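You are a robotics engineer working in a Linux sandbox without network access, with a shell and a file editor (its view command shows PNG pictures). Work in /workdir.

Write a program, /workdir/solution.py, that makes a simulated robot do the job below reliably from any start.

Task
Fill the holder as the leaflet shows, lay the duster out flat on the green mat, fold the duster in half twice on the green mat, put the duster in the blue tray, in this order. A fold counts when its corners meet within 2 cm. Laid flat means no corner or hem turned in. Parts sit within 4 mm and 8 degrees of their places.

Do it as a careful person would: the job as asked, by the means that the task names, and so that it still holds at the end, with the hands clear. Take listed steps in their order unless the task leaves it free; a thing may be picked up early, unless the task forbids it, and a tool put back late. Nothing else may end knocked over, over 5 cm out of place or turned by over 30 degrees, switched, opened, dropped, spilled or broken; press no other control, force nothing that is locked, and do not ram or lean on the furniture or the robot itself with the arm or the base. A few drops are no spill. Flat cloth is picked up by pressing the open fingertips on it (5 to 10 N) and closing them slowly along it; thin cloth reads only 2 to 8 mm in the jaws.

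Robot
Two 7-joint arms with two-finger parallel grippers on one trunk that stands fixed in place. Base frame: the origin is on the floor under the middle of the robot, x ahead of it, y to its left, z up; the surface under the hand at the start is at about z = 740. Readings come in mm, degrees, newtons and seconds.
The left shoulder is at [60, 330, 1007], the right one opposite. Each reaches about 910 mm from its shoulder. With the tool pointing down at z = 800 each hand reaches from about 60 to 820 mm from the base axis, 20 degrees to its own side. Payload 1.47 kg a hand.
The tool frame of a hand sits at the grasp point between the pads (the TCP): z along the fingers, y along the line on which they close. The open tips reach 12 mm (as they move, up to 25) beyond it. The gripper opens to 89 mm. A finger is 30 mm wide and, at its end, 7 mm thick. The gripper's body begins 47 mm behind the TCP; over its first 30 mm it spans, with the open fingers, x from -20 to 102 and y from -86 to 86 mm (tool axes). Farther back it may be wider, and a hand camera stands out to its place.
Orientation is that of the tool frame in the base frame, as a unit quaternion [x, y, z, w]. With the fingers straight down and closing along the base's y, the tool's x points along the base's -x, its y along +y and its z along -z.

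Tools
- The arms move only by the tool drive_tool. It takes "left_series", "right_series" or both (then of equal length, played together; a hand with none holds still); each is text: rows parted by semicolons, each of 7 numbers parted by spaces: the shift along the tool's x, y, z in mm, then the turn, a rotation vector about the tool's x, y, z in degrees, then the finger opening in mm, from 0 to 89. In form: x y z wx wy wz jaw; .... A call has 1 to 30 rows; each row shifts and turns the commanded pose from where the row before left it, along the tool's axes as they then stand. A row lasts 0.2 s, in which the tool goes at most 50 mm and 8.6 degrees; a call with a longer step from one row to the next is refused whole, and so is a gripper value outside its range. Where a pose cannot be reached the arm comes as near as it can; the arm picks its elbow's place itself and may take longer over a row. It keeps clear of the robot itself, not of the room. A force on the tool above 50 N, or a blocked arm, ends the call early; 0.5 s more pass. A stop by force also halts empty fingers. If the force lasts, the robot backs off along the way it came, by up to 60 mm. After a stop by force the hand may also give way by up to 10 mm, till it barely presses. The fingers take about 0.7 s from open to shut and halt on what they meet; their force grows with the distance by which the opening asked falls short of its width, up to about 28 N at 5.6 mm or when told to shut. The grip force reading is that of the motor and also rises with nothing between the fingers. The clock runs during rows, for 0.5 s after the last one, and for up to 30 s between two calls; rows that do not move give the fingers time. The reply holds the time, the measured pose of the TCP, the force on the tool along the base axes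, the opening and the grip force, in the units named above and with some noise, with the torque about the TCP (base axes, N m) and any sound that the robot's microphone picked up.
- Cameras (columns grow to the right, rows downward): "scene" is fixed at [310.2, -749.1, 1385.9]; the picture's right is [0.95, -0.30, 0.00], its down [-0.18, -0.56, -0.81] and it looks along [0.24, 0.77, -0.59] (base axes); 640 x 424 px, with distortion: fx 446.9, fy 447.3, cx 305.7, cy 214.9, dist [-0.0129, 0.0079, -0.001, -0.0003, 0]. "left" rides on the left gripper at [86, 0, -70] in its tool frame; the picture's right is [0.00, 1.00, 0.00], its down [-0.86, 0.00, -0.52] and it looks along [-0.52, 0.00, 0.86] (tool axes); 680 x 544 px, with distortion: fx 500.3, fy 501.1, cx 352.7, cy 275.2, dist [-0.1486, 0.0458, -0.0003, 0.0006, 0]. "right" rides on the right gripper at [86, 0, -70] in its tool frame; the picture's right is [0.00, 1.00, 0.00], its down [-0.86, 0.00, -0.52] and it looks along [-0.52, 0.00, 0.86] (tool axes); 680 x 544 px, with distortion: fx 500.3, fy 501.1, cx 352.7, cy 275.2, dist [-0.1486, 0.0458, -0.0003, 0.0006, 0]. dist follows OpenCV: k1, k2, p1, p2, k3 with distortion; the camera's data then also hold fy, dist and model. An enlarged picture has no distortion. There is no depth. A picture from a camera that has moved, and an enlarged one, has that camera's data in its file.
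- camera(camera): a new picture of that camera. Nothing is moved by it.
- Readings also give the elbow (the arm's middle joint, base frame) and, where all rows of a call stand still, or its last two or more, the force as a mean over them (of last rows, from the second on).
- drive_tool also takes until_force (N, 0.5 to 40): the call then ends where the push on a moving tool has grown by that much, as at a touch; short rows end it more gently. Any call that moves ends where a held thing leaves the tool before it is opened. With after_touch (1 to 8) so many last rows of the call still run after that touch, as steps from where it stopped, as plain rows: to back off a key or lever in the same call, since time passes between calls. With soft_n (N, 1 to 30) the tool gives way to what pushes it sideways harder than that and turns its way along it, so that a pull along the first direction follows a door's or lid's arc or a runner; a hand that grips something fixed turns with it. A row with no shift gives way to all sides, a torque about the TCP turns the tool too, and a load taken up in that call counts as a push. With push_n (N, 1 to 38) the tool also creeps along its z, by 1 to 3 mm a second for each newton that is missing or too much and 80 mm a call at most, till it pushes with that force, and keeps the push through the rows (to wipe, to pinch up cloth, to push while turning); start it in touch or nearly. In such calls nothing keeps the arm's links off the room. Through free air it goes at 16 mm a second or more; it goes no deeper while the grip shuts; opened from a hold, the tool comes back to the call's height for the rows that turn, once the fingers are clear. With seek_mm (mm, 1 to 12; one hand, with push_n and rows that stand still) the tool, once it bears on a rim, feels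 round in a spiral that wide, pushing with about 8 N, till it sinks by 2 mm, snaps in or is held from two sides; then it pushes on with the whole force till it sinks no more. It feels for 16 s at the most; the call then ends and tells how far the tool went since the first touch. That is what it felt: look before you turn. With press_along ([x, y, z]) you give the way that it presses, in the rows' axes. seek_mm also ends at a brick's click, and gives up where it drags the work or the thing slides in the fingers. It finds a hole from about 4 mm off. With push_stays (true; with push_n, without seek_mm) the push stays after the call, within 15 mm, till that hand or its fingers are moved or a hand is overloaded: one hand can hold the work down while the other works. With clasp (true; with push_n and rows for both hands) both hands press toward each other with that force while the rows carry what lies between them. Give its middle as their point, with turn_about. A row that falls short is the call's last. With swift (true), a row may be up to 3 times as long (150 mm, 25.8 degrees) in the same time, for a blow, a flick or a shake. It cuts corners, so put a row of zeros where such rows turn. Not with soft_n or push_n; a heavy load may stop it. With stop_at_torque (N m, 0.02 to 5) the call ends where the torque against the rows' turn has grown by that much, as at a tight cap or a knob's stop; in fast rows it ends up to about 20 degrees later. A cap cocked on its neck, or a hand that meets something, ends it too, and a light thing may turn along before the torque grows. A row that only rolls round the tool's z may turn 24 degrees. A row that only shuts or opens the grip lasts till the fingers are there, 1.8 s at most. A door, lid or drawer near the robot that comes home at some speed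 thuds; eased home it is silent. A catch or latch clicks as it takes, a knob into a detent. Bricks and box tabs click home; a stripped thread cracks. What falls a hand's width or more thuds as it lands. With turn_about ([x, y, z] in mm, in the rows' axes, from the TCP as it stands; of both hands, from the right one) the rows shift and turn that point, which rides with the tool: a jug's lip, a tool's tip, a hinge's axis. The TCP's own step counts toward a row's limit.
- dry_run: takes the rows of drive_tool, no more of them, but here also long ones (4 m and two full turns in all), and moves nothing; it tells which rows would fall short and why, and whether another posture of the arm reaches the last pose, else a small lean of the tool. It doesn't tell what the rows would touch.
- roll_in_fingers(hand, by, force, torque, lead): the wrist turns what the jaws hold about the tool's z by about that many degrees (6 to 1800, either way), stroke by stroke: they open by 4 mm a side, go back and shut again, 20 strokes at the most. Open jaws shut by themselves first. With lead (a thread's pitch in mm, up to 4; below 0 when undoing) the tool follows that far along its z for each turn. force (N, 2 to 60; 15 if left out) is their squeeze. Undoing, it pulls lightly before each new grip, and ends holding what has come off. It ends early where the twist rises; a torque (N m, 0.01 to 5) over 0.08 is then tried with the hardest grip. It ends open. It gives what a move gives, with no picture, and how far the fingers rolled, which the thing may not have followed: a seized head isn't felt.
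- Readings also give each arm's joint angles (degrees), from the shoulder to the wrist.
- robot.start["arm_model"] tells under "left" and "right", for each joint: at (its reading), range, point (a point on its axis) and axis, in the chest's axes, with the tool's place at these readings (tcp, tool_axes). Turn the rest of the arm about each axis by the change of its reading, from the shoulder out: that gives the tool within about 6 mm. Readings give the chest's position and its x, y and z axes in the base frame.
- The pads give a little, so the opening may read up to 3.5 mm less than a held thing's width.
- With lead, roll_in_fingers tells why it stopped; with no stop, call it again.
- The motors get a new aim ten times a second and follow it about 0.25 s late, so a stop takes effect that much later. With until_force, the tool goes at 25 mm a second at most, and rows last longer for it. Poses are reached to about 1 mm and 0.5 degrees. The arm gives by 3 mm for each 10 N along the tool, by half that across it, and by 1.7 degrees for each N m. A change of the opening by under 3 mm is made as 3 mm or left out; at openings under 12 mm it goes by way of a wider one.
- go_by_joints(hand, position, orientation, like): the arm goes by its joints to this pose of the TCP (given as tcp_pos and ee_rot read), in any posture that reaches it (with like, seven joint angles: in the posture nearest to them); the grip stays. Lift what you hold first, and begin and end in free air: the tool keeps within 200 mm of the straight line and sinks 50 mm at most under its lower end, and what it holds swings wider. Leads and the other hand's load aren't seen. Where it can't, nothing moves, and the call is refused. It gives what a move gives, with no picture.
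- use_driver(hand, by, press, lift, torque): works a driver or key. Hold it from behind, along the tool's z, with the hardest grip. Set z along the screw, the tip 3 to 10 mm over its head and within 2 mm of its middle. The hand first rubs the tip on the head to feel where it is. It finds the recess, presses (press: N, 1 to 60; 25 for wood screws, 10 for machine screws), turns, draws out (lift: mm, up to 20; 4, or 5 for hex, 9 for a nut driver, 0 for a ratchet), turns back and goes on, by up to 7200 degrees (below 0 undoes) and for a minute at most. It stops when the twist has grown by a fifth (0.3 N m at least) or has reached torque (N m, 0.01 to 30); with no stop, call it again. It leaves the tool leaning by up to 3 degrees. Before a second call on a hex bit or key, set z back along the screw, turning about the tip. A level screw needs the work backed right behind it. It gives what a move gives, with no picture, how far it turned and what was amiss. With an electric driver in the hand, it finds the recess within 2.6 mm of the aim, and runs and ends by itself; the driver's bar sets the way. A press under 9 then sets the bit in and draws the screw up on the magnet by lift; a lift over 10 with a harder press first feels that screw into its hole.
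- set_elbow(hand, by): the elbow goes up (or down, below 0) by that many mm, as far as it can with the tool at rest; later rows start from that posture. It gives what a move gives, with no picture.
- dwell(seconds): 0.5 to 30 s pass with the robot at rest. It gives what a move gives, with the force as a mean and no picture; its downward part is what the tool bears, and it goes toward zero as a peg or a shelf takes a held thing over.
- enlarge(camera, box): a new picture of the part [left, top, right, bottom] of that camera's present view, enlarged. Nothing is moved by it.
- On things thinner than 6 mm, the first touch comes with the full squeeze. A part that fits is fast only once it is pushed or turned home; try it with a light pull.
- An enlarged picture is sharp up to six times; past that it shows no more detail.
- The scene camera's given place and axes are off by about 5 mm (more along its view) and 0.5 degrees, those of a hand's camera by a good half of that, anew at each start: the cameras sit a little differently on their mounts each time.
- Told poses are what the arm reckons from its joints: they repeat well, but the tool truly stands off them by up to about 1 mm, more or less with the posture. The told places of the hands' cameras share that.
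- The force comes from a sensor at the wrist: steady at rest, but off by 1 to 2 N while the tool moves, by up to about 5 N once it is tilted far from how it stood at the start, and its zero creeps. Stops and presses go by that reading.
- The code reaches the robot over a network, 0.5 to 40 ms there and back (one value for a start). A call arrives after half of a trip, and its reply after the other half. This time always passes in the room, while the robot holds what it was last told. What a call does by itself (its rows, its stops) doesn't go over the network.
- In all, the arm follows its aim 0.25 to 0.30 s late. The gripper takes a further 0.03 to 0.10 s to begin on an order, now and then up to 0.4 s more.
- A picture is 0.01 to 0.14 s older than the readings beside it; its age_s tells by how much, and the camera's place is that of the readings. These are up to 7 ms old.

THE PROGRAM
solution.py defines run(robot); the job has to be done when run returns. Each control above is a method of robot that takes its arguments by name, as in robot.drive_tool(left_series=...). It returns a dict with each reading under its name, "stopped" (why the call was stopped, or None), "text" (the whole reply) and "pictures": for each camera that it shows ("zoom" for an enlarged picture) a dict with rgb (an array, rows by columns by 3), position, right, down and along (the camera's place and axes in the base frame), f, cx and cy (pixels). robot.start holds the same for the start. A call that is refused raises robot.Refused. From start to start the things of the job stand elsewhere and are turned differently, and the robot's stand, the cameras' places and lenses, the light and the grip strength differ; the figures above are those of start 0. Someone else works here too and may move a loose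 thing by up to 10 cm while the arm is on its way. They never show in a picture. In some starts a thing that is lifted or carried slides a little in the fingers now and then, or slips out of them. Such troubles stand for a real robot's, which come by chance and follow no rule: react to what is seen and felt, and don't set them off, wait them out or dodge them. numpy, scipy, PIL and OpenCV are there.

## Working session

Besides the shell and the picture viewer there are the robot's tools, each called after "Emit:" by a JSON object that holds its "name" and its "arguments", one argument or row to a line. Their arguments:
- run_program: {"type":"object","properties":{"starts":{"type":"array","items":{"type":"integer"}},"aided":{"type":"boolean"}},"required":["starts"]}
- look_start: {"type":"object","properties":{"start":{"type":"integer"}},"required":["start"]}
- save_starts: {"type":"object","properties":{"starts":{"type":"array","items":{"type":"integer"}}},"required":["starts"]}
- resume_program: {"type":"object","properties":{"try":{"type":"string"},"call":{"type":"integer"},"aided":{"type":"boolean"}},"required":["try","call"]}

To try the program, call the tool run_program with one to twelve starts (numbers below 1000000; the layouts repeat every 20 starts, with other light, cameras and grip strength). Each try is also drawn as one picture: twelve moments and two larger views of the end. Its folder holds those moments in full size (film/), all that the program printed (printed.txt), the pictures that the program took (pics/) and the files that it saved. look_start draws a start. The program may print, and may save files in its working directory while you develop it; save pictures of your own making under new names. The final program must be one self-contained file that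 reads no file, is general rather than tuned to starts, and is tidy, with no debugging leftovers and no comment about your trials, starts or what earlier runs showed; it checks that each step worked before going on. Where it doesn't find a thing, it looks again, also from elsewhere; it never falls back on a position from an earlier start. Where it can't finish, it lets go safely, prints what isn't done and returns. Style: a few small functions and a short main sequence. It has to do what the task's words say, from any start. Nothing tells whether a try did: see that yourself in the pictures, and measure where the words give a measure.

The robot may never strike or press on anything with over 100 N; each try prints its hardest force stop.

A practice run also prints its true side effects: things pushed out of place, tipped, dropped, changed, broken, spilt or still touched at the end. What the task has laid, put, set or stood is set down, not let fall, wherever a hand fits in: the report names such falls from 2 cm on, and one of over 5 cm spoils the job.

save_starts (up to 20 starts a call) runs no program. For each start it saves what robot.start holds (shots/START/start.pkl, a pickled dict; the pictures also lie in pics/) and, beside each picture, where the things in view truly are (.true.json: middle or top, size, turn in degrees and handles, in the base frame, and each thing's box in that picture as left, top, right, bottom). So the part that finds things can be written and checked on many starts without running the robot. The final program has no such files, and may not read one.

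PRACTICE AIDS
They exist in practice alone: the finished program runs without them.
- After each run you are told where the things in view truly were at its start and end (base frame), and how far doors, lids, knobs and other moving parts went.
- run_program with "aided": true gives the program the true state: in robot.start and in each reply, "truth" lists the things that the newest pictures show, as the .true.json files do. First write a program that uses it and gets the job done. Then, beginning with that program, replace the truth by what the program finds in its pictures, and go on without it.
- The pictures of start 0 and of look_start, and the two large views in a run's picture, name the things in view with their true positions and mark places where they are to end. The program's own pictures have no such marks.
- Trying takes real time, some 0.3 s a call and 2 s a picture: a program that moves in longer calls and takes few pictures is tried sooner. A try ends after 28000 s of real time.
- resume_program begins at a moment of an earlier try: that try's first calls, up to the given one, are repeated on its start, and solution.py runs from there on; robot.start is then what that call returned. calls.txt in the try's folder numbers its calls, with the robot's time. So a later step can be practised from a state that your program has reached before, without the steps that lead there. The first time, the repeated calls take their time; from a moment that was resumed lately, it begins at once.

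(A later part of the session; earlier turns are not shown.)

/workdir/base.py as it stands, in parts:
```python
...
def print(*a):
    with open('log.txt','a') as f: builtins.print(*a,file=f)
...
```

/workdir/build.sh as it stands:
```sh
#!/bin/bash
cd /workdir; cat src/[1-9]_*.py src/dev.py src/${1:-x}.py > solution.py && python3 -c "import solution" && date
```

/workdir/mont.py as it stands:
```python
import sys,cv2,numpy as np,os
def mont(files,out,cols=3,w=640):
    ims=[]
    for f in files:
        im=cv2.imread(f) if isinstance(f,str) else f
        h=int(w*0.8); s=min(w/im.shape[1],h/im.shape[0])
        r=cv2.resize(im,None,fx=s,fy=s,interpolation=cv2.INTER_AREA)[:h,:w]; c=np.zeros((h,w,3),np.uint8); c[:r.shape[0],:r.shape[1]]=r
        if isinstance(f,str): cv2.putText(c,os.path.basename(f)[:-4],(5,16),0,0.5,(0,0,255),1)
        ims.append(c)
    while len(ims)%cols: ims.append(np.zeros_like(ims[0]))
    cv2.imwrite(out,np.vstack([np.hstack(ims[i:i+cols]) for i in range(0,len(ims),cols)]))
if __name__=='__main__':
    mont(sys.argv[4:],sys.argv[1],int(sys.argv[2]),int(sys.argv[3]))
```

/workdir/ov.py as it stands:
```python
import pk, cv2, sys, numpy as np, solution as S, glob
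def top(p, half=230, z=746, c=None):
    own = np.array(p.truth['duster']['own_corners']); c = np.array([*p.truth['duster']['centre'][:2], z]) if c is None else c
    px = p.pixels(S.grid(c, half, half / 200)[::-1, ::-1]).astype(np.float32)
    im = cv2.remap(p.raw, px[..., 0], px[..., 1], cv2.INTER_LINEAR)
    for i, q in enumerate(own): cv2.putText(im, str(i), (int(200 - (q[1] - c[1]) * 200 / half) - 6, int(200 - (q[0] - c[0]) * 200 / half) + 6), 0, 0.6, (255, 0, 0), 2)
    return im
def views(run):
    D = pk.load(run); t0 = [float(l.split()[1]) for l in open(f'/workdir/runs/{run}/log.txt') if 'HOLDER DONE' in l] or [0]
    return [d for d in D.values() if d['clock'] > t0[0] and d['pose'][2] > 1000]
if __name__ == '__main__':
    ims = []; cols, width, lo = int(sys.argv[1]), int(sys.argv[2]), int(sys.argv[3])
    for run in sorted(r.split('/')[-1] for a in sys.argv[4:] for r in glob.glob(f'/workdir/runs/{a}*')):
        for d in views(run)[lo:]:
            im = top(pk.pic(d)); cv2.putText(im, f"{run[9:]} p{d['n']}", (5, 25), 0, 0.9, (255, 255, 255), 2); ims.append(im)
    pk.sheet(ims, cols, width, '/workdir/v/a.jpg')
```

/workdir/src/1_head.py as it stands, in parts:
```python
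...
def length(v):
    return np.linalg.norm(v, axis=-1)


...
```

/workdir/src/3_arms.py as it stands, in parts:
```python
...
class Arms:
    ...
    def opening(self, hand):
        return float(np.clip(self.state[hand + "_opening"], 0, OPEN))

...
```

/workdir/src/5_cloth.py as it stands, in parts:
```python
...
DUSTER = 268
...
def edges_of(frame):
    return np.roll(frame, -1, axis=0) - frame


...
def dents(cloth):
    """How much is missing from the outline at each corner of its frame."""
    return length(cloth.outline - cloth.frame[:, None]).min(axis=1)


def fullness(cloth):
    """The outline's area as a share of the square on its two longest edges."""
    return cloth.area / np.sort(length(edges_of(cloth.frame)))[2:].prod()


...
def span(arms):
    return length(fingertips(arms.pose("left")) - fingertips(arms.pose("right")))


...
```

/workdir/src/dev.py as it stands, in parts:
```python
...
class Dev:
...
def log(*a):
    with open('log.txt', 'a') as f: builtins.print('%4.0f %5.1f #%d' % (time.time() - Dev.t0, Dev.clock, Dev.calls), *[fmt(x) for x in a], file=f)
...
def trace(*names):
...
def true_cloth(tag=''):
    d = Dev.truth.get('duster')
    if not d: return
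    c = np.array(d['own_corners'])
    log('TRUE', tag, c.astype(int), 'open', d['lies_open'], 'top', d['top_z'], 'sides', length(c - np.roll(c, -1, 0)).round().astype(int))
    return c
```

```bash
cd /workdir && cat >> src/dev.py <<'EOF'
trace('fit_flat', 'take', 'see_held', 'see_hole', 'insert', 'seat', 'turn_up', 'check_holder', 'Table.see_holder', 'Table.see_part', 'pinch', 'plan_spread')
def act(name):
    f = globals()[name]
    def g(arms, *a, **k):
        n = Dev.calls; log('>>', name); r = f(arms, *a, **k)
        log('ACT' if Dev.calls > n else 'skip', name, r); return r
    globals()[name] = g
for name in ('spread', 'drag_out', 'smooth_corner', 'fold_toward', 'fold_across', 'put_away'): act(name)
_lac = look_at_cloth
def look_at_cloth(arms, table, *a, **k):
    cloth = _lac(arms, table, *a, **k); own = true_cloth()
    log('SEEN p%d' % Dev.n, 'area', cloth.area / DUSTER ** 2, 'full', fullness(cloth), 'dents', dents(cloth).round().astype(int), 'edges', length(edges_of(cloth.frame)).round().astype(int), 'frame', cloth.frame[:, :2].round().astype(int))
    return cloth
_rel = release
def release(arms, hands, *a, **k):
    log('HELD', [arms.opening(h) for h in hands], int(span(arms)) if len(hands) == 2 else '')
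    return _rel(arms, hands, *a, **k)
EOF
./build.sh x
cat > sm.py <<'EOF'
import sys, glob, re, json, numpy as np
for d in sorted(sum((glob.glob(f'/workdir/runs/{a}*') for a in sys.argv[1:]), [])):
    L = open(d + '/log.txt').read().split('\n'); k = next((i for i, l in enumerate(L) if 'HOLDER DONE' in l), 0)
    H = '\n'.join(L[:k]); out = [f"\n== {d.split('/')[-1]} holder {' '.join(L[k].split()[:3])} pokes {H.count('press_along')} seats {H.count(' seat ')} ups {H.count('turn_up')} stops {H.count('STOP')} notes {H.count('NOTE')}; end {' '.join(L[-2].split()[:3])}\n"]
    own = None
    for l in L[k + 1:]:
        m = re.match(r' *\d+ +[\d.]+ #(\d+) +(.*)', l)
        if not m:
            if l.strip(): out.append(l[:150] + '\n')
            continue
        n, t = m.groups()
        if t.startswith('TRUE'): own = np.array(json.loads(re.search(r'\[\[.*\]\]', t).group())); op = re.search(r'open (\S+)', t).group(1)
        elif t.startswith('SEEN'):
            w = t.split(); a, full = float(w[3]), float(w[5]); last = next((o for o in out[::-1] if o.startswith('>')), '')
            s = f"#{n} {w[1]} a{w[3][1:]}" + (f"/{op[1:]}" if own is not None else '')
            fr = np.array(json.loads(w[11]))
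            if a > 0.75:
                s += f" f{w[5][1:]} d{w[7]} e{w[9]}"
                if own is not None: s += ' own-frame' + str([(own[np.argmin(np.linalg.norm(own[:, :2] - q, axis=1))] - [*q, 743]).tolist() for q in fr]).replace(' ', '')
            elif 'fold' in last or 'put' in last:
                s += f" d{w[7]} e{w[9]}"
                if own is not None:
                    if 'toward' in last:
                        o = own[np.argsort(-own[:, 1])]; prs = [p[np.argsort(p[:, 2])] for p in (o[:2], o[2:])]
                        s += ' GAP' + str([(p[1] - p[0]).tolist() for p in prs]).replace(' ', '')
                    else:
                        o = own[np.argsort(own[:, 2])]; s += ' GAP %.0f ' % np.linalg.norm(own - own[:, None], axis=2).max() + str((o[1:] - o[0]).tolist()).replace(' ', '')
            out.append(s + ' ' + ' '.join(w[12:]) + ('\n' if len(s) > 30 else ''))
        elif t.startswith('ACT'): out.append('>' + t[4:].replace(' True', '').replace(' None', '').replace('.00', '')[:60] + ' ')
        elif t.startswith('HELD'): out.append(re.sub(r'(\.\d)0', r'\1', t[5:]))
        elif t.startswith(('STOP', 'NOTE', 'Trace', 'SAY')): out.append('!' + t[:100] + ' ')
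        elif t.startswith('pinch') and t.endswith('False'): out.append('!miss ')
    print(''.join(out).rstrip())
EOF
```

```text
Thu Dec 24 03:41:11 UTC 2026
```

Emit:
{"name": "run_program", "arguments": {
  "starts": [61,63,67,70,73,64],
  "aided": true
}}

```text
start 61: the program ran to its end; ended at 297 s after 159 calls; force stops 0; side effects: none; picture: runs/013_start61/film.png
truly, at the start (base frame, mm): wooden holder middle [645.0, -175.0, 755.0], turned -85.0 degrees; spray bottle middle [596.0, 41.0, 799.0], turned -158.0 degrees; glue stick middle [544.0, 161.0, 786.0], turned -54.0 degrees; grease pot middle [312.0, 103.0, 766.0], turned 0.0 degrees; oil bottle middle [466.0, 25.0, 791.0], turned -143.0 degrees; nozzle tube middle [498.0, -37.0, 774.0], turned -76.0 degrees; duster middle [441.0, 281.0, 758.0], its own corners [[535.0, 306.0, 741.0], [487.0, 243.0, 763.0], [343.0, 231.0, 741.0], [438.0, 368.0, 741.0]], 25% lying open; green mat top [447.0, 2.0, 742.0], turned -90.0 degrees; blue tray top [372.0, -184.0, 746.0], turned -180.0 degrees; blue tray middle [372.0, -184.0, 753.0], turned -180.0 degrees
truly, at the end (base frame, mm): wooden holder middle [645.0, -176.0, 755.0], turned -85.0 degrees; spray bottle middle [638.0, -84.0, 807.0], turned -171.0 degrees; glue stick middle [641.0, -130.0, 794.0], turned -2.0 degrees; grease pot middle [645.0, -179.0, 774.0], turned -10.0 degrees; oil bottle middle [652.0, -233.0, 799.0], turned -73.0 degrees; nozzle tube middle [656.0, -273.0, 782.0], turned 22.0 degrees; duster middle [369.0, -165.0, 752.0], its own corners [[314.0, -94.0, 767.0], [314.0, -94.0, 763.0], [287.0, -122.0, 759.0], [311.0, -107.0, 763.0]], 28% lying open; green mat top [447.0, 2.0, 742.0],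 turned -90.0 degrees; blue tray top [372.0, -184.0, 746.0], turned -180.0 degrees; blue tray middle [372.0, -184.0, 753.0], turned -180.0 degrees

start 63: the program ran to its end; ended at 809 s after 366 calls; force stops 0; side effects: none; picture: runs/013_start63/film.png
truly, at the start (base frame, mm): wooden holder middle [716.0, -7.0, 753.0], turned -84.0 degrees; spray bottle middle [468.0, 69.0, 799.0], turned -14.0 degrees; glue stick middle [553.0, -24.0, 786.0], turned -6.0 degrees; grease pot middle [505.0, -101.0, 766.0], turned -39.0 degrees; oil bottle middle [363.0, 134.0, 790.0], turned -144.0 degrees; nozzle tube middle [641.0, 97.0, 774.0], turned -147.0 degrees; duster middle [498.0, 218.0, 758.0], its own corners [[581.0, 281.0, 741.0], [567.0, 190.0, 757.0], [416.0, 181.0, 742.0], [417.0, 275.0, 745.0]], 25% lying open; green mat top [497.0, -48.0, 742.0], turned -90.0 degrees; blue tray top [574.0, -269.0, 745.0], turned -175.0 degrees; blue tray middle [574.0, -269.0, 752.0], turned -175.0 degrees
truly, at the end (base frame, mm): wooden holder middle [716.0, -7.0, 753.0], turned -84.0 degrees; spray bottle middle [706.0, 84.0, 806.0], turned 32.0 degrees; glue stick middle [711.0, 39.0, 793.0], turned -36.0 degrees; grease pot middle [717.0, -10.0, 773.0], turned -56.0 degrees; oil bottle middle [723.0, -63.0, 798.0], turned -91.0 degrees; nozzle tube middle [728.0, -104.0, 781.0], turned -86.0 degrees; duster middle [571.0, -267.0, 752.0], its own corners [[501.0, -220.0, 769.0], [511.0, -205.0, 753.0], [497.0, -214.0, 758.0], [503.0, -211.0, 756.0]], 24% lying open; green mat top [497.0, -48.0, 742.0], turned -90.0 degrees; blue tray top [574.0, -269.0, 745.0], turned -175.0 degrees; blue tray middle [574.0, -269.0, 752.0],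 turned -175.0 degrees

start 67: the program ran to its end; ended at 903 s after 403 calls; force stops 0; side effects: none; picture: runs/013_start67/film.png
truly, at the start (base frame, mm): wooden holder middle [558.0, 95.0, 755.0], turned -83.0 degrees; spray bottle middle [392.0, -102.0, 799.0], turned -12.0 degrees; glue stick middle [318.0, -52.0, 786.0], turned 144.0 degrees; grease pot middle [339.0, 52.0, 766.0], turned -101.0 degrees; oil bottle middle [433.0, -170.0, 791.0], turned -95.0 degrees; nozzle tube middle [532.0, -134.0, 774.0], turned -4.0 degrees; duster middle [359.0, 206.0, 758.0], its own corners [[463.0, 247.0, 741.0], [430.0, 183.0, 755.0], [283.0, 197.0, 742.0], [284.0, 265.0, 748.0]], 23% lying open; green mat top [397.0, -98.0, 742.0], turned -90.0 degrees; blue tray top [430.0, -371.0, 744.0], turned -89.0 degrees; blue tray middle [430.0, -371.0, 751.0], turned -89.0 degrees; leaflet middle [753.0, -104.0, 873.0], turned -89.0 degrees
truly, at the end (base frame, mm): wooden holder middle [558.0, 95.0, 755.0], turned -83.0 degrees; spray bottle middle [546.0, 187.0, 806.0], turned 29.0 degrees; glue stick middle [551.0, 143.0, 794.0], turned 145.0 degrees; grease pot middle [558.0, 92.0, 775.0], turned -89.0 degrees; oil bottle middle [565.0, 41.0, 800.0], turned -104.0 degrees; nozzle tube middle [570.0, 0.0, 784.0], turned 37.0 degrees; duster middle [404.0, -50.0, 745.0], its own corners [[411.0, 143.0, 741.0], [327.0, -17.0, 760.0], [461.0, -243.0, 746.0], [271.0, -82.0, 754.0]], 59% lying open; green mat top [397.0, -98.0, 742.0], turned -90.0 degrees; blue tray top [430.0, -367.0, 744.0], turned -88.0 degrees; blue tray middle [430.0, -367.0, 751.0], turned -88.0 degrees; leaflet middle [753.0, -104.0, 873.0], turned -89.0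 degrees

start 70: the program ran to its end; ended at 891 s after 381 calls; force stops 0; side effects: none; picture: runs/013_start70/film.png
truly, at the start (base frame, mm): wooden holder middle [657.0, 242.0, 755.0], turned 91.0 degrees; spray bottle middle [544.0, 30.0, 799.0], turned -5.0 degrees; glue stick middle [601.0, -8.0, 786.0], turned -28.0 degrees; grease pot middle [539.0, -52.0, 766.0], turned 179.0 degrees; oil bottle middle [701.0, -60.0, 791.0], turned 166.0 degrees; nozzle tube middle [586.0, 90.0, 774.0], turned -108.0 degrees; duster middle [490.0, 299.0, 756.0], its own corners [[583.0, 331.0, 741.0], [539.0, 268.0, 769.0], [398.0, 242.0, 741.0], [433.0, 376.0, 742.0]], 26% lying open; green mat top [547.0, 52.0, 742.0], turned -90.0 degrees; blue tray top [521.0, -259.0, 744.0], turned -94.0 degrees; blue tray middle [521.0, -259.0, 751.0], turned -94.0 degrees
truly, at the end (base frame, mm): wooden holder middle [657.0, 242.0, 755.0], turned 92.0 degrees; spray bottle middle [661.0, 152.0, 809.0], turned -4.0 degrees; glue stick middle [660.0, 196.0, 795.0], turned -86.0 degrees; grease pot middle [656.0, 245.0, 775.0], turned 168.0 degrees; oil bottle middle [654.0, 299.0, 799.0], turned -93.0 degrees; nozzle tube middle [653.0, 339.0, 781.0], turned 167.0 degrees; duster middle [448.0, 54.0, 737.0], its own corners [[577.0, -86.0, 747.0], [569.0, 186.0, 743.0], [367.0, 194.0, 689.0], [355.0, -78.0, 681.0]], 78% lying open; green mat top [547.0, 52.0, 742.0], turned -90.0 degrees; blue tray top [521.0, -259.0, 744.0], turned -94.0 degrees; blue tray middle [521.0, -259.0, 751.0], turned -94.0 degrees

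start 73: the program ran to its end; ended at 1064 s after 448 calls; force stops 0; side effects: none; picture: runs/013_start73/film.png
truly, at the start (base frame, mm): wooden holder middle [580.0, -42.0, 755.0], turned 47.0 degrees; spray bottle middle [363.0, -95.0, 799.0], turned 16.0 degrees; glue stick middle [439.0, 118.0, 786.0], turned -61.0 degrees; grease pot middle [511.0, 182.0, 766.0], turned -85.0 degrees; oil bottle middle [335.0, 90.0, 791.0], turned -101.0 degrees; nozzle tube middle [289.0, 94.0, 774.0], turned 67.0 degrees; duster middle [347.0, 359.0, 756.0], its own corners [[447.0, 404.0, 741.0], [406.0, 341.0, 767.0], [254.0, 318.0, 741.0], [267.0, 414.0, 753.0]], 24% lying open; green mat top [397.0, 52.0, 742.0], turned -90.0 degrees; blue tray top [347.0, -249.0, 744.0], turned -84.0 degrees; blue tray middle [347.0, -249.0, 751.0], turned -84.0 degrees; leaflet middle [814.0, 25.0, 873.0], turned -90.0 degrees
truly, at the end (base frame, mm): wooden holder middle [581.0, -42.0, 755.0], turned 48.0 degrees; spray bottle middle [521.0, -110.0, 809.0], turned 57.0 degrees; glue stick middle [549.0, -77.0, 795.0], turned -59.0 degrees; grease pot middle [584.0, -39.0, 775.0], turned -55.0 degrees; oil bottle middle [618.0, -1.0, 799.0], turned -70.0 degrees; nozzle tube middle [646.0, 32.0, 782.0], turned 49.0 degrees; duster middle [445.0, 46.0, 750.0], its own corners [[456.0, 250.0, 745.0], [394.0, 15.0, 753.0], [467.0, -134.0, 747.0], [358.0, 10.0, 759.0]], 38% lying open; green mat top [397.0, 52.0, 742.0], turned -90.0 degrees; blue tray top [347.0, -249.0, 744.0], turned -84.0 degrees; blue tray middle [347.0, -249.0, 751.0], turned -84.0 degrees; leaflet middle [814.0, 25.0, 873.0], turned -90.0 degrees

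start 64: the program ran to its end; ended at 249 s after 152 calls; force stops 0; side effects: none; picture: runs/013_start64/film.png
truly, at the start (base frame, mm): wooden holder middle [714.0, -63.0, 753.0], turned -91.0 degrees; spray bottle middle [408.0, -44.0, 799.0], turned 8.0 degrees; glue stick middle [516.0, -2.0, 786.0], turned 122.0 degrees; grease pot middle [472.0, 84.0, 766.0], turned 133.0 degrees; oil bottle middle [512.0, -69.0, 791.0], turned 103.0 degrees; nozzle tube middle [342.0, 30.0, 774.0], turned -104.0 degrees; duster middle [462.0, 377.0, 758.0], its own corners [[560.0, 432.0, 741.0], [527.0, 371.0, 775.0], [385.0, 333.0, 741.0], [383.0, 424.0, 755.0]], 23% lying open; green mat top [447.0, 52.0, 742.0], turned -90.0 degrees; blue tray top [418.0, -242.0, 744.0], turned -96.0 degrees; blue tray middle [418.0, -242.0, 751.0], turned -96.0 degrees
truly, at the end (base frame, mm): wooden holder middle [714.0, -63.0, 753.0], turned -91.0 degrees; spray bottle middle [718.0, 28.0, 806.0], turned 67.0 degrees; glue stick middle [715.0, -17.0, 793.0], turned 162.0 degrees; grease pot middle [715.0, -65.0, 773.0], turned 152.0 degrees; oil bottle middle [713.0, -119.0, 798.0], turned -177.0 degrees; nozzle tube middle [456.0, 46.0, 750.0], turned -170.0 degrees; duster middle [462.0, 377.0, 758.0], its own corners [[560.0, 432.0, 741.0], [527.0, 371.0, 775.0], [385.0, 333.0, 741.0], [383.0, 424.0, 755.0]], 23% lying open; green mat top [447.0, 52.0, 742.0], turned -90.0 degrees; blue tray top [418.0, -242.0, 744.0], turned -96.0 degrees; blue tray middle [418.0, -242.0, 751.0], turned -96.0 degrees
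```

```bash
cd /workdir && python3 sm.py 013
```

```text
== 013_start61 holder 163 132.2 #84 pokes 3 seats 5 ups 0 stops 0 notes 0; end 537 296.2 #159
#88 p22 a.25/.25 (3.2 2.8) 289>spread #106 p23 a.47/.46 (2.3 2.1) 214>spread #121 p24 a.95/.92 f.93 d[3,5,5,5] e[267,274,264,249] own-frame[[-7,1,-2],[-4,-2,-1],[-4,-1,0],[-15,-3,14]] 
>{rise:4 extra:2} (2.3 2.1) 239>fold_toward #133 p25 a.50/.49 d[5,3,4,2] e[129,272,141,275] GAP[[2,2,8],[13,3,3]] 
>{rise:-6 extra:14} (7.6) >fold_across (True [-0.04,1.0,0.0]) #145 p26 a.27/.26 d[3,4,4,5] e[140,143,140,140] GAP 17 [[-1,2,3],[8,10,9],[-7,5,15]] 
(3.9) >put_away #158 p27 a.29/.28 d[3,29,3,5] e[165,148,137,144] GAP 40 [[27,28,4],[24,15,4],[27,28,8]]

== 013_start63 holder 150 125.8 #75 pokes 0 seats 5 ups 0 stops 0 notes 0; end 1776 808.9 #366
#79 p22 a.24/.25 (3.3 3.9) 308>spread #96 p23 a.39/.38 (2.4 3.3) 232>spread #112 p24 a.47/.47 (3.3 3.3) 272>spread #127 p25 a.47/.46 (1.5 3.6) 234>spread #142 p26 a.48/.46 !STOP stopped in row 2 (right hand): the held thing left the tool; the commanded pose is now the meas !miss (3.3 0.0) 211>spread !NOTE left : the arm would meet the other arm; short by 36.0 mm and 0.0 degrees) #154 p27 a.45/.44 !NOTE left : the arm would meet the other arm; short by 18.0 mm and 1.0 degrees) !miss (35.7 35.7) 194>spread #160 p28 a.45/.44 !NOTE left : the arm would meet the other arm; short by 23.0 mm and 1.0 degrees) !miss (35.7 36.0) 205!NOTE left : the arm would meet the other arm; short by 9.0 mm and 0.0 degrees) !NOTE left : the arm would meet the other arm; short by 10.0 mm and 0.0 degrees) >spread #166 p29 a.45/.44 (3.6 2.4) 211>spread #181 p30 a.45/.46 (2.4 2.4) 288>spread #196 p31 a.49/.47 (2.1 3.6) 300>spread #211 p32 a.35/.35 (3.3 2.4) 311>spread #226 p33 a.31/.30 (3.6 3.3) 288>spread #241 p34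 a.35/.33 (3.3 3.3) 300>spread #256 p35 a.36/.35 (3.3 2.4) 312>spread #271 p36 a.33/.32 (3.6 2.7) 262>spread #286 p37 a.86/.82 f.82 d[1,10,5,2] e[261,274,232,273] own-frame[[-6,-6,21],[12,-5,20],[0,3,10],[-24,17,10]] 
(2.1 3.9) 257>spread #301 p38 a.01/.96 f.97 d[4,10,4,11] e[273,272,272,271] own-frame[[1,-3,0],[12,-4,20],[0,2,4],[-14,11,0]] 
>smooth_corner >smooth_corner #307 p39 a.02/.98 f.97 d[5,9,3,12] e[275,276,272,275] own-frame[[0,-2,-2],[11,-6,18],[-2,1,4],[-15,11,0]] 
(2.1 1.5) 236>spread #324 p40 a.01/.94 f.96 d[3,12,3,5] e[271,272,276,272] own-frame[[-7,-2,10],[13,-16,6],[2,-2,2],[1,6,3]] 
>smooth_corner #328 p41 a.02/.96 f.97 d[3,6,2,4] e[273,276,275,273] own-frame[[-7,-1,10],[6,-10,12],[1,-1,2],[1,5,3]] 
>{rise:-6 extra:2} (8.7 2.1) 244>fold_toward #340 p42 a.51/.49 d[4,3,3,4] e[141,273,138,280] GAP[[-15,-4,8],[7,1,4]] 
>{rise:4 extra:8} (9.6) >fold_across (True [-0.0,1.0,0.0]) #352 p43 a.27/.26 d[5,4,5,3] e[139,141,141,144] GAP 24 [[-15,-4,6],[-11,-1,6],[-12,-8,19]] 
(7.5) >put_away #365 p44 a.24/.24 d[3,8,4,4] e[140,130,140,132] GAP 24 [[-8,-6,3],[-14,-9,5],[-10,-15,16]]

== 013_start64 holder 5 7.0 #2 pokes 0 seats 0 ups 0 stops 0 notes 0; end 313 248.8 #152
!STOP stopped in row 16 (right hand): the held thing left the tool; the commanded pose is now the mea !STOP stopped in row 24 (left hand): the held thing left the tool; the commanded pose is now the meas !Traceback (most recent call last):   File "solution.py", line 1491, in run
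    fill_holder(arms, table)
    ~~~~~~~~~~~^^^^^^^^^^^^^
  File "solution.py", line 952, in fill_holder
    raise Unfinished("a part would not go into its hole")
<run_path>.Unfinished: a part would not go into its hole

== 013_start67 holder 154 125.2 #76 pokes 1 seats 5 ups 0 stops 0 notes 0; end 1937 903.4 #403
#80 p22 a.24/.23 (2.5) >drag_out #92 p23 a.35/.35 (8.4 4.0) 310>spread #107 p24 a.54/.52 !miss (0.0 2.5) 191>spread #117 p25 a.54/.52 (3.1 5.3) 239>spread #134 p26 a.81/.77 f.73 d[6,5,11,1] e[279,272,176,287] own-frame[[-11,-11,16],[1,-7,5],[3,6,-2],[-82,21,5]] 
!miss (1.9 0.0) 226>spread #144 p27 a.80/.76 f.74 d[6,16,9,1] e[273,275,171,284] own-frame[[-10,-11,15],[18,-10,9],[2,4,-2],[-79,25,5]] 
(3.1 3.1) 256>spread #159 p28 a.83/.79 f.75 d[9,14,19,5] e[275,270,179,288] own-frame[[-13,-17,18],[15,-10,9],[-9,16,-2],[-77,29,4]] 
(2.8 3.1) 263>spread #174 p29 a.84/.80 f.76 d[6,14,12,5] e[276,274,180,289] own-frame[[-13,-9,13],[16,-12,9],[-7,11,-2],[-72,30,4]] 
(2.8 2.8) 308>spread #189 p30 a.63/.61 (2.5 1.6) 235>spread #204 p31 a.90/.86 f.88 d[5,25,5,9] e[268,259,276,267] own-frame[[-10,-2,7],[37,-9,10],[2,-5,0],[0,8,8]] 
!miss (0.0 1.9) 200>spread #214 p32 a.90/.86 f.88 d[6,26,4,11] e[270,259,264,271] own-frame[[-11,-2,7],[38,-8,10],[2,-5,0],[-4,14,0]] 
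>smooth_corner >smooth_corner #222 p34 a.90/.86 f.87 d[10,12,5,19] e[274,244,253,272] own-frame[[-14,-13,14],[6,-18,10],[8,-7,2],[-20,10,-2]] 
(2.8 4.0) 283>spread #237 p35 a.69/.66 (2.8 3.1) 301>spread #252 p36 a.57/.55 (3.7 3.1) 281>spread #269 p37 a.44/.42 (2.8 2.5) 315>spread #284 p38 a.35/.35 (3.7 3.7) 258>spread #299 p39 a.36/.35 (3.1 1.9) 241>spread #314 p40 a.49/.48 (3.1 2.5) 271>spread #331 p41 a.41/.41 (1.9 2.8) 223>spread #348 p42 a.94/.89 f.90 d[14,7,4,3] e[270,278,262,264] own-frame[[-2,-22,0],[4,-6,0],[4,-5,7],[-6,-2,9]] 
>smooth_corner #352 p43 a.94/.90 f.90 d[13,7,4,4] e[268,278,262,264] own-frame[[-2,-22,0],[3,-7,0],[3,-5,7],[-6,-2,9]] 
(2.8 1.9) 232>spread #369 p44 a.92/.87 f.92 d[4,7,16,3] e[266,269,262,263] own-frame[[-3,-9,13],[3,-9,6],[18,-5,8],[-5,0,11]] 
>smooth_corner #373 p45 a.01/.96 f.96 d[3,4,17,2] e[266,274,277,271] own-frame[[-5,-6,13],[0,-6,6],[16,0,8],[-2,-4,7]] 
(2.8 1.9) 234>spread #390 p47 a.03/.97 f.97 d[11,5,8,3] e[276,276,275,272] own-frame[[-8,-11,4],[1,-7,3],[4,1,9],[-2,-2,8]] 
(2.8 2.8) 324>spread !Traceback (most recent call last):   File "solution.py", line 1495, in run
    cloth = lay_flat(arms, table, rng); closeup(arms, table, cloth, cloth.frame)
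  File "solution.py", line 1303, in lay_flat
    raise Unfinished("the duster would not lie flat")
<run_path>.Unfinished: the duster would not lie flat

== 013_start70 holder 178 152.3 #90 pokes 4 seats 5 ups 0 stops 0 notes 0; end 1559 890.8 #381
#94 p22 a.27/.26 (3.2) >drag_out #106 p23 a.28/.27 (3.2 3.6) 220>spread #123 p24 a.75/.70 (3.6 2.9) 237>spread #138 p25 a.96/.91 f.91 d[3,9,12,1] e[257,280,258,271] own-frame[[3,-11,18],[11,-4,0],[-5,5,-25],[-5,-3,13]] 
>smooth_corner !NOTE left : joint 1 at its end (1 is at the shoulder); short by 21.0 mm and 3.0  >smooth_corner !NOTE left : joint 1, 6 at its end (1 is at the shoulder); short by 32.0 mm and 1 #145 p26 a.97/.91 f.91 d[3,9,13,1] e[258,281,258,271] own-frame[[3,-8,18],[10,-3,0],[-6,6,-25],[-6,-1,13]] 
(2.0 2.0) 218>spread #162 p27 a.98/.94 f.91 d[6,15,11,11] e[256,282,275,265] own-frame[[-8,-8,10],[4,-11,-39],[7,3,-2],[-23,-1,24]] 
>smooth_corner >smooth_corner >smooth_corner #172 p29 a.94/.92 f.94 d[16,6,11,4] e[266,269,263,257] own-frame[[-15,-16,24],[1,-5,0],[-2,7,8],[-4,-5,17]] 
!miss (0.0 2.0) 211>spread #182 p30 a.95/.93 f.95 d[18,4,13,6] e[265,270,265,258] own-frame[[-14,-18,24],[0,-3,0],[-4,10,8],[-4,-7,11]] 
(2.0 2.9) 233>spread #197 p31 a.97/.92 f.90 d[3,11,5,2] e[275,282,238,276] own-frame[[-3,-6,14],[12,-7,-3],[-5,5,-40],[-3,0,11]] 
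>smooth_corner #203 p32 a.98/.92 f.90 d[4,10,6,2] e[274,282,238,277] own-frame[[-5,-4,14],[9,-6,-3],[-6,8,-40],[-4,2,11]] 
!NOTE right: the arm would meet the other arm; short by 41.0 mm and 4.0 degrees) !miss (35.6 36.0) 210>spread #209 p33 a.97/.92 f.90 d[4,10,6,2] e[274,282,238,276] own-frame[[-5,-4,14],[9,-5,-3],[-6,7,-40],[-4,1,11]] 
>smooth_corner #213 p34 a.98/.92 f.89 d[3,10,6,2] e[275,283,238,277] own-frame[[-5,-5,14],[8,-5,-4],[-6,7,-40],[-4,2,11]] 
(2.0 0.8) 383>spread #231 p36 a.38/.37 (2.0) >drag_out #243 p37 a.34/.33 (2.0 2.0) 201>spread #260 p38 a.75/.73 (2.9 2.0) 244>spread #277 p39 a.95/.90 f.86 d[8,14,10,3] e[267,284,235,279] own-frame[[0,-13,4],[13,-4,-2],[-4,14,-52],[-3,0,4]] 
!miss (0.0 2.0) 234>spread #287 p40 a.95/.90 f.88 d[7,12,9,7] e[266,283,236,276] own-frame[[-1,-11,5],[11,-4,-2],[0,10,-50],[-8,-1,1]] 
!STOP stopped in row 2 (right hand): the held thing left the tool; the commanded pose is now the meas !miss (2.0 0.0) 208>spread #297 p41 a.92/.87 f.87 d[12,18,12,7] e[256,280,242,270] own-frame[[2,-18,2],[19,-4,0],[2,12,-51],[-7,1,2]] 
(3.2 2.0) 230>spread #312 p42 a.93/.89 f.88 d[16,12,9,3] e[264,284,243,268] own-frame[[-3,-21,15],[13,-3,0],[-5,9,-42],[-2,2,6]] 
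(2.0 2.0) 244>spread #327 p43 a.95/.91 f.89 d[4,6,6,2] e[256,277,246,277] own-frame[[-2,-8,5],[1,-1,-27],[-9,1,-39],[-2,-2,5]] 
#329 p44 a.95/.91 f.89 d[4,6,6,2] e[255,277,246,278] own-frame[[-2,-9,5],[0,-2,-27],[-9,1,-39],[-3,-2,5]] 
(1.2 1.6) 245>spread #346 p45 a.86/.83 f.80 d[4,4,3,2] e[229,279,223,274] own-frame[[0,-5,0],[4,-2,-52],[-9,0,-57],[-2,0,3]] 
(2.3 2.0) 228>spread #363 p46 a.88/.86 f.82 d[13,6,3,2] e[242,278,223,277] own-frame[[-9,-8,0],[1,-1,-42],[-4,3,-58],[-2,-1,4]] 
!miss (0.0 0.0) 231>spread #373 p47 a.85/.82 f.80 d[13,2,4,2] e[229,274,220,280] own-frame[[-10,-8,0],[2,1,-51],[-6,1,-58],[-2,-1,5]] 
!miss (2.3 0.0) 230>spread !Traceback (most recent call last):   File "solution.py", line 1495, in run
    cloth = lay_flat(arms, table, rng); closeup(arms, table, cloth, cloth.frame)
  File "solution.py", line 1303, in lay_flat
    raise Unfinished("the duster would not lie flat")
<run_path>.Unfinished: the duster would not lie flat

== 013_start73 holder 180 150.4 #92 pokes 5 seats 5 ups 0 stops 0 notes 0; end 2317 1063.5 #448
#94 p22 a.24/.24 !miss (2.0 0.0) 149>spread #106 p23 a.25/.25 (2.8 3.2) 158>spread #121 p24 a.76/.71 f.74 d[2,8,21,11] e[260,282,246,194] own-frame[[-10,2,6],[2,-7,0],[19,3,0],[-6,22,10]] 
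!miss (0.0 2.8) 209>spread #133 p25 a.75/.70 (3.2 2.8) 242>spread #148 p26 a.95/.88 f.89 d[6,9,9,6] e[244,278,269,276] own-frame[[-18,0,15],[11,-10,10],[5,5,0],[-9,8,14]] 
>smooth_corner >smooth_corner #154 p27 a.98/.90 f.89 d[12,5,7,3] e[247,280,274,280] own-frame[[-22,-2,13],[5,-5,10],[4,4,0],[-12,4,14]] 
(2.8 2.0) 246>spread #169 p28 a.99/.92 f.90 d[4,7,9,1] e[271,281,280,271] own-frame[[-8,-8,13],[6,-5,9],[4,4,0],[-9,4,12]] 
>smooth_corner >smooth_corner #175 p29 a.00/.93 f.92 d[3,5,6,1] e[268,280,280,276] own-frame[[-8,-7,12],[3,-4,9],[2,3,0],[-8,4,12]] 
(2.8 2.4) 243>spread #190 p30 a.91/.83 f.87 d[9,9,4,10] e[241,279,249,269] own-frame[[-41,-1,11],[3,-5,-2],[0,2,0],[-43,17,3]] 
(2.4 2.8) 226>spread #207 p31 a.88/.83 f.89 d[5,12,6,5] e[252,283,241,250] own-frame[[-27,-19,1],[9,-15,11],[3,4,0],[-23,19,23]] 
!STOP stopped in row 21 (right hand): the held thing left the tool; the commanded pose is now the mea (2.0 0.8) 263>spread #222 p32 a.42/.43 (3.2 2.8) 316>spread #239 p33 a.37/.37 (2.8 2.0) 304>spread #254 p34 a.73/.69 (2.8 2.4) 325>spread #269 p35 a.60/.57 (3.2 2.4) 323>spread #284 p36 a.38/.37 (3.2 3.2) 303>spread #301 p37 a.44/.43 (3.2 3.6) 285>spread #318 p38 a.35/.35 (2.8 3.2) 322>spread #333 p39 a.33/.33 (2.4 4.1) 321>spread #350 p40 a.33/.33 (2.4 2.8) 296>spread #367 p41 a.28/.29 (2.4 4.1) 288>spread #386 p42 a.29/.30 (2.8 4.8) 281>spread #403 p43 a.28/.28 (2.4 3.6) 294>spread #420 p44 a.33/.32 (2.8 2.0) 317>spread #435 p45 a.35/.34 (2.8 2.4) 316>spread !Traceback (most recent call last):   File "solution.py", line 1495, in run
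    cloth = lay_flat(arms, table, rng); closeup(arms, table, cloth, cloth.frame)
  File "solution.py", line 1303, in lay_flat
    raise Unfinished("the duster would not lie flat")
<run_path>.Unfinished: the duster would not lie flat
```

```bash
cd /workdir && python3 ov.py 9 200 0 013_start63 013_start67 013_start73
```

```text
(no output)
```

View /workdir/v/a.jpg

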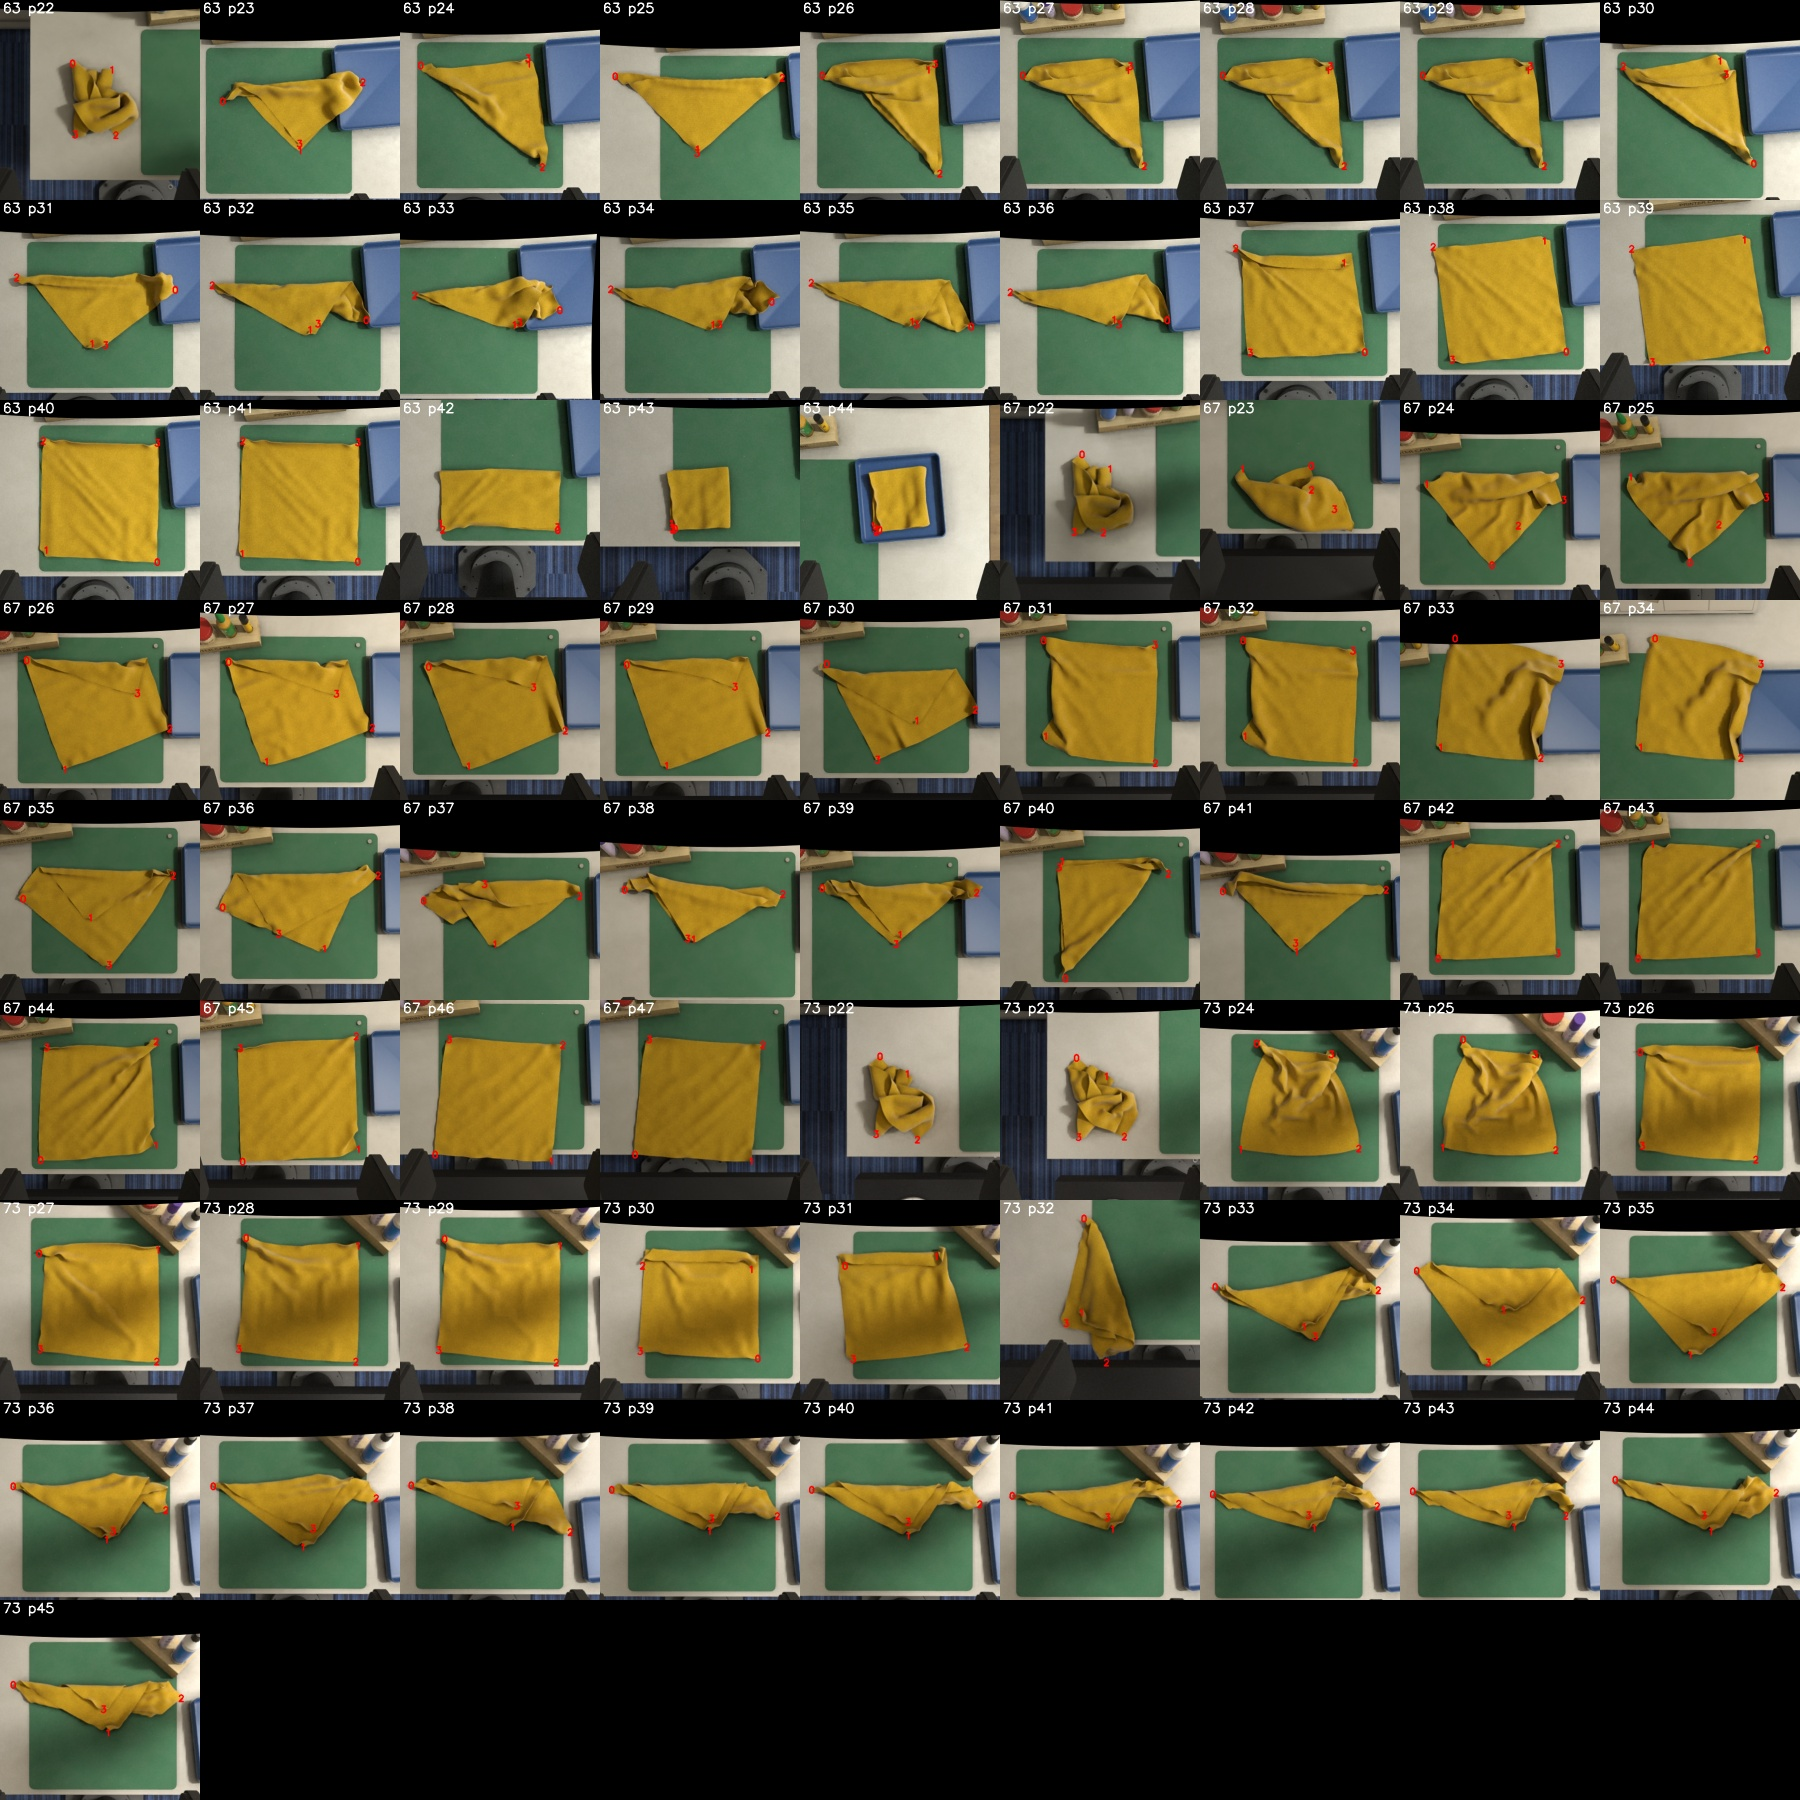

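```bash
cd /workdir && python3 mont.py v/a.jpg 4 420 $(ls runs/013_start61/pics/*zoom.png | tail -4) $(ls runs/013_start63/pics/*zoom.png | tail -4); grep plan_spread runs/013_start73/log.txt | sed -E 's/.*-> \(([0-9.]*) .*/\1/' | tr '\n' ' '
```

```text
73.46 142.10 24.19 35.67 99.44 86.13 111.52 51.22 229.06 24.44 114.44 25.60 27.11 55.55 27.75 50.10 42.78 28.27 48.43 52.15 113.82 45.76 27.03 
```

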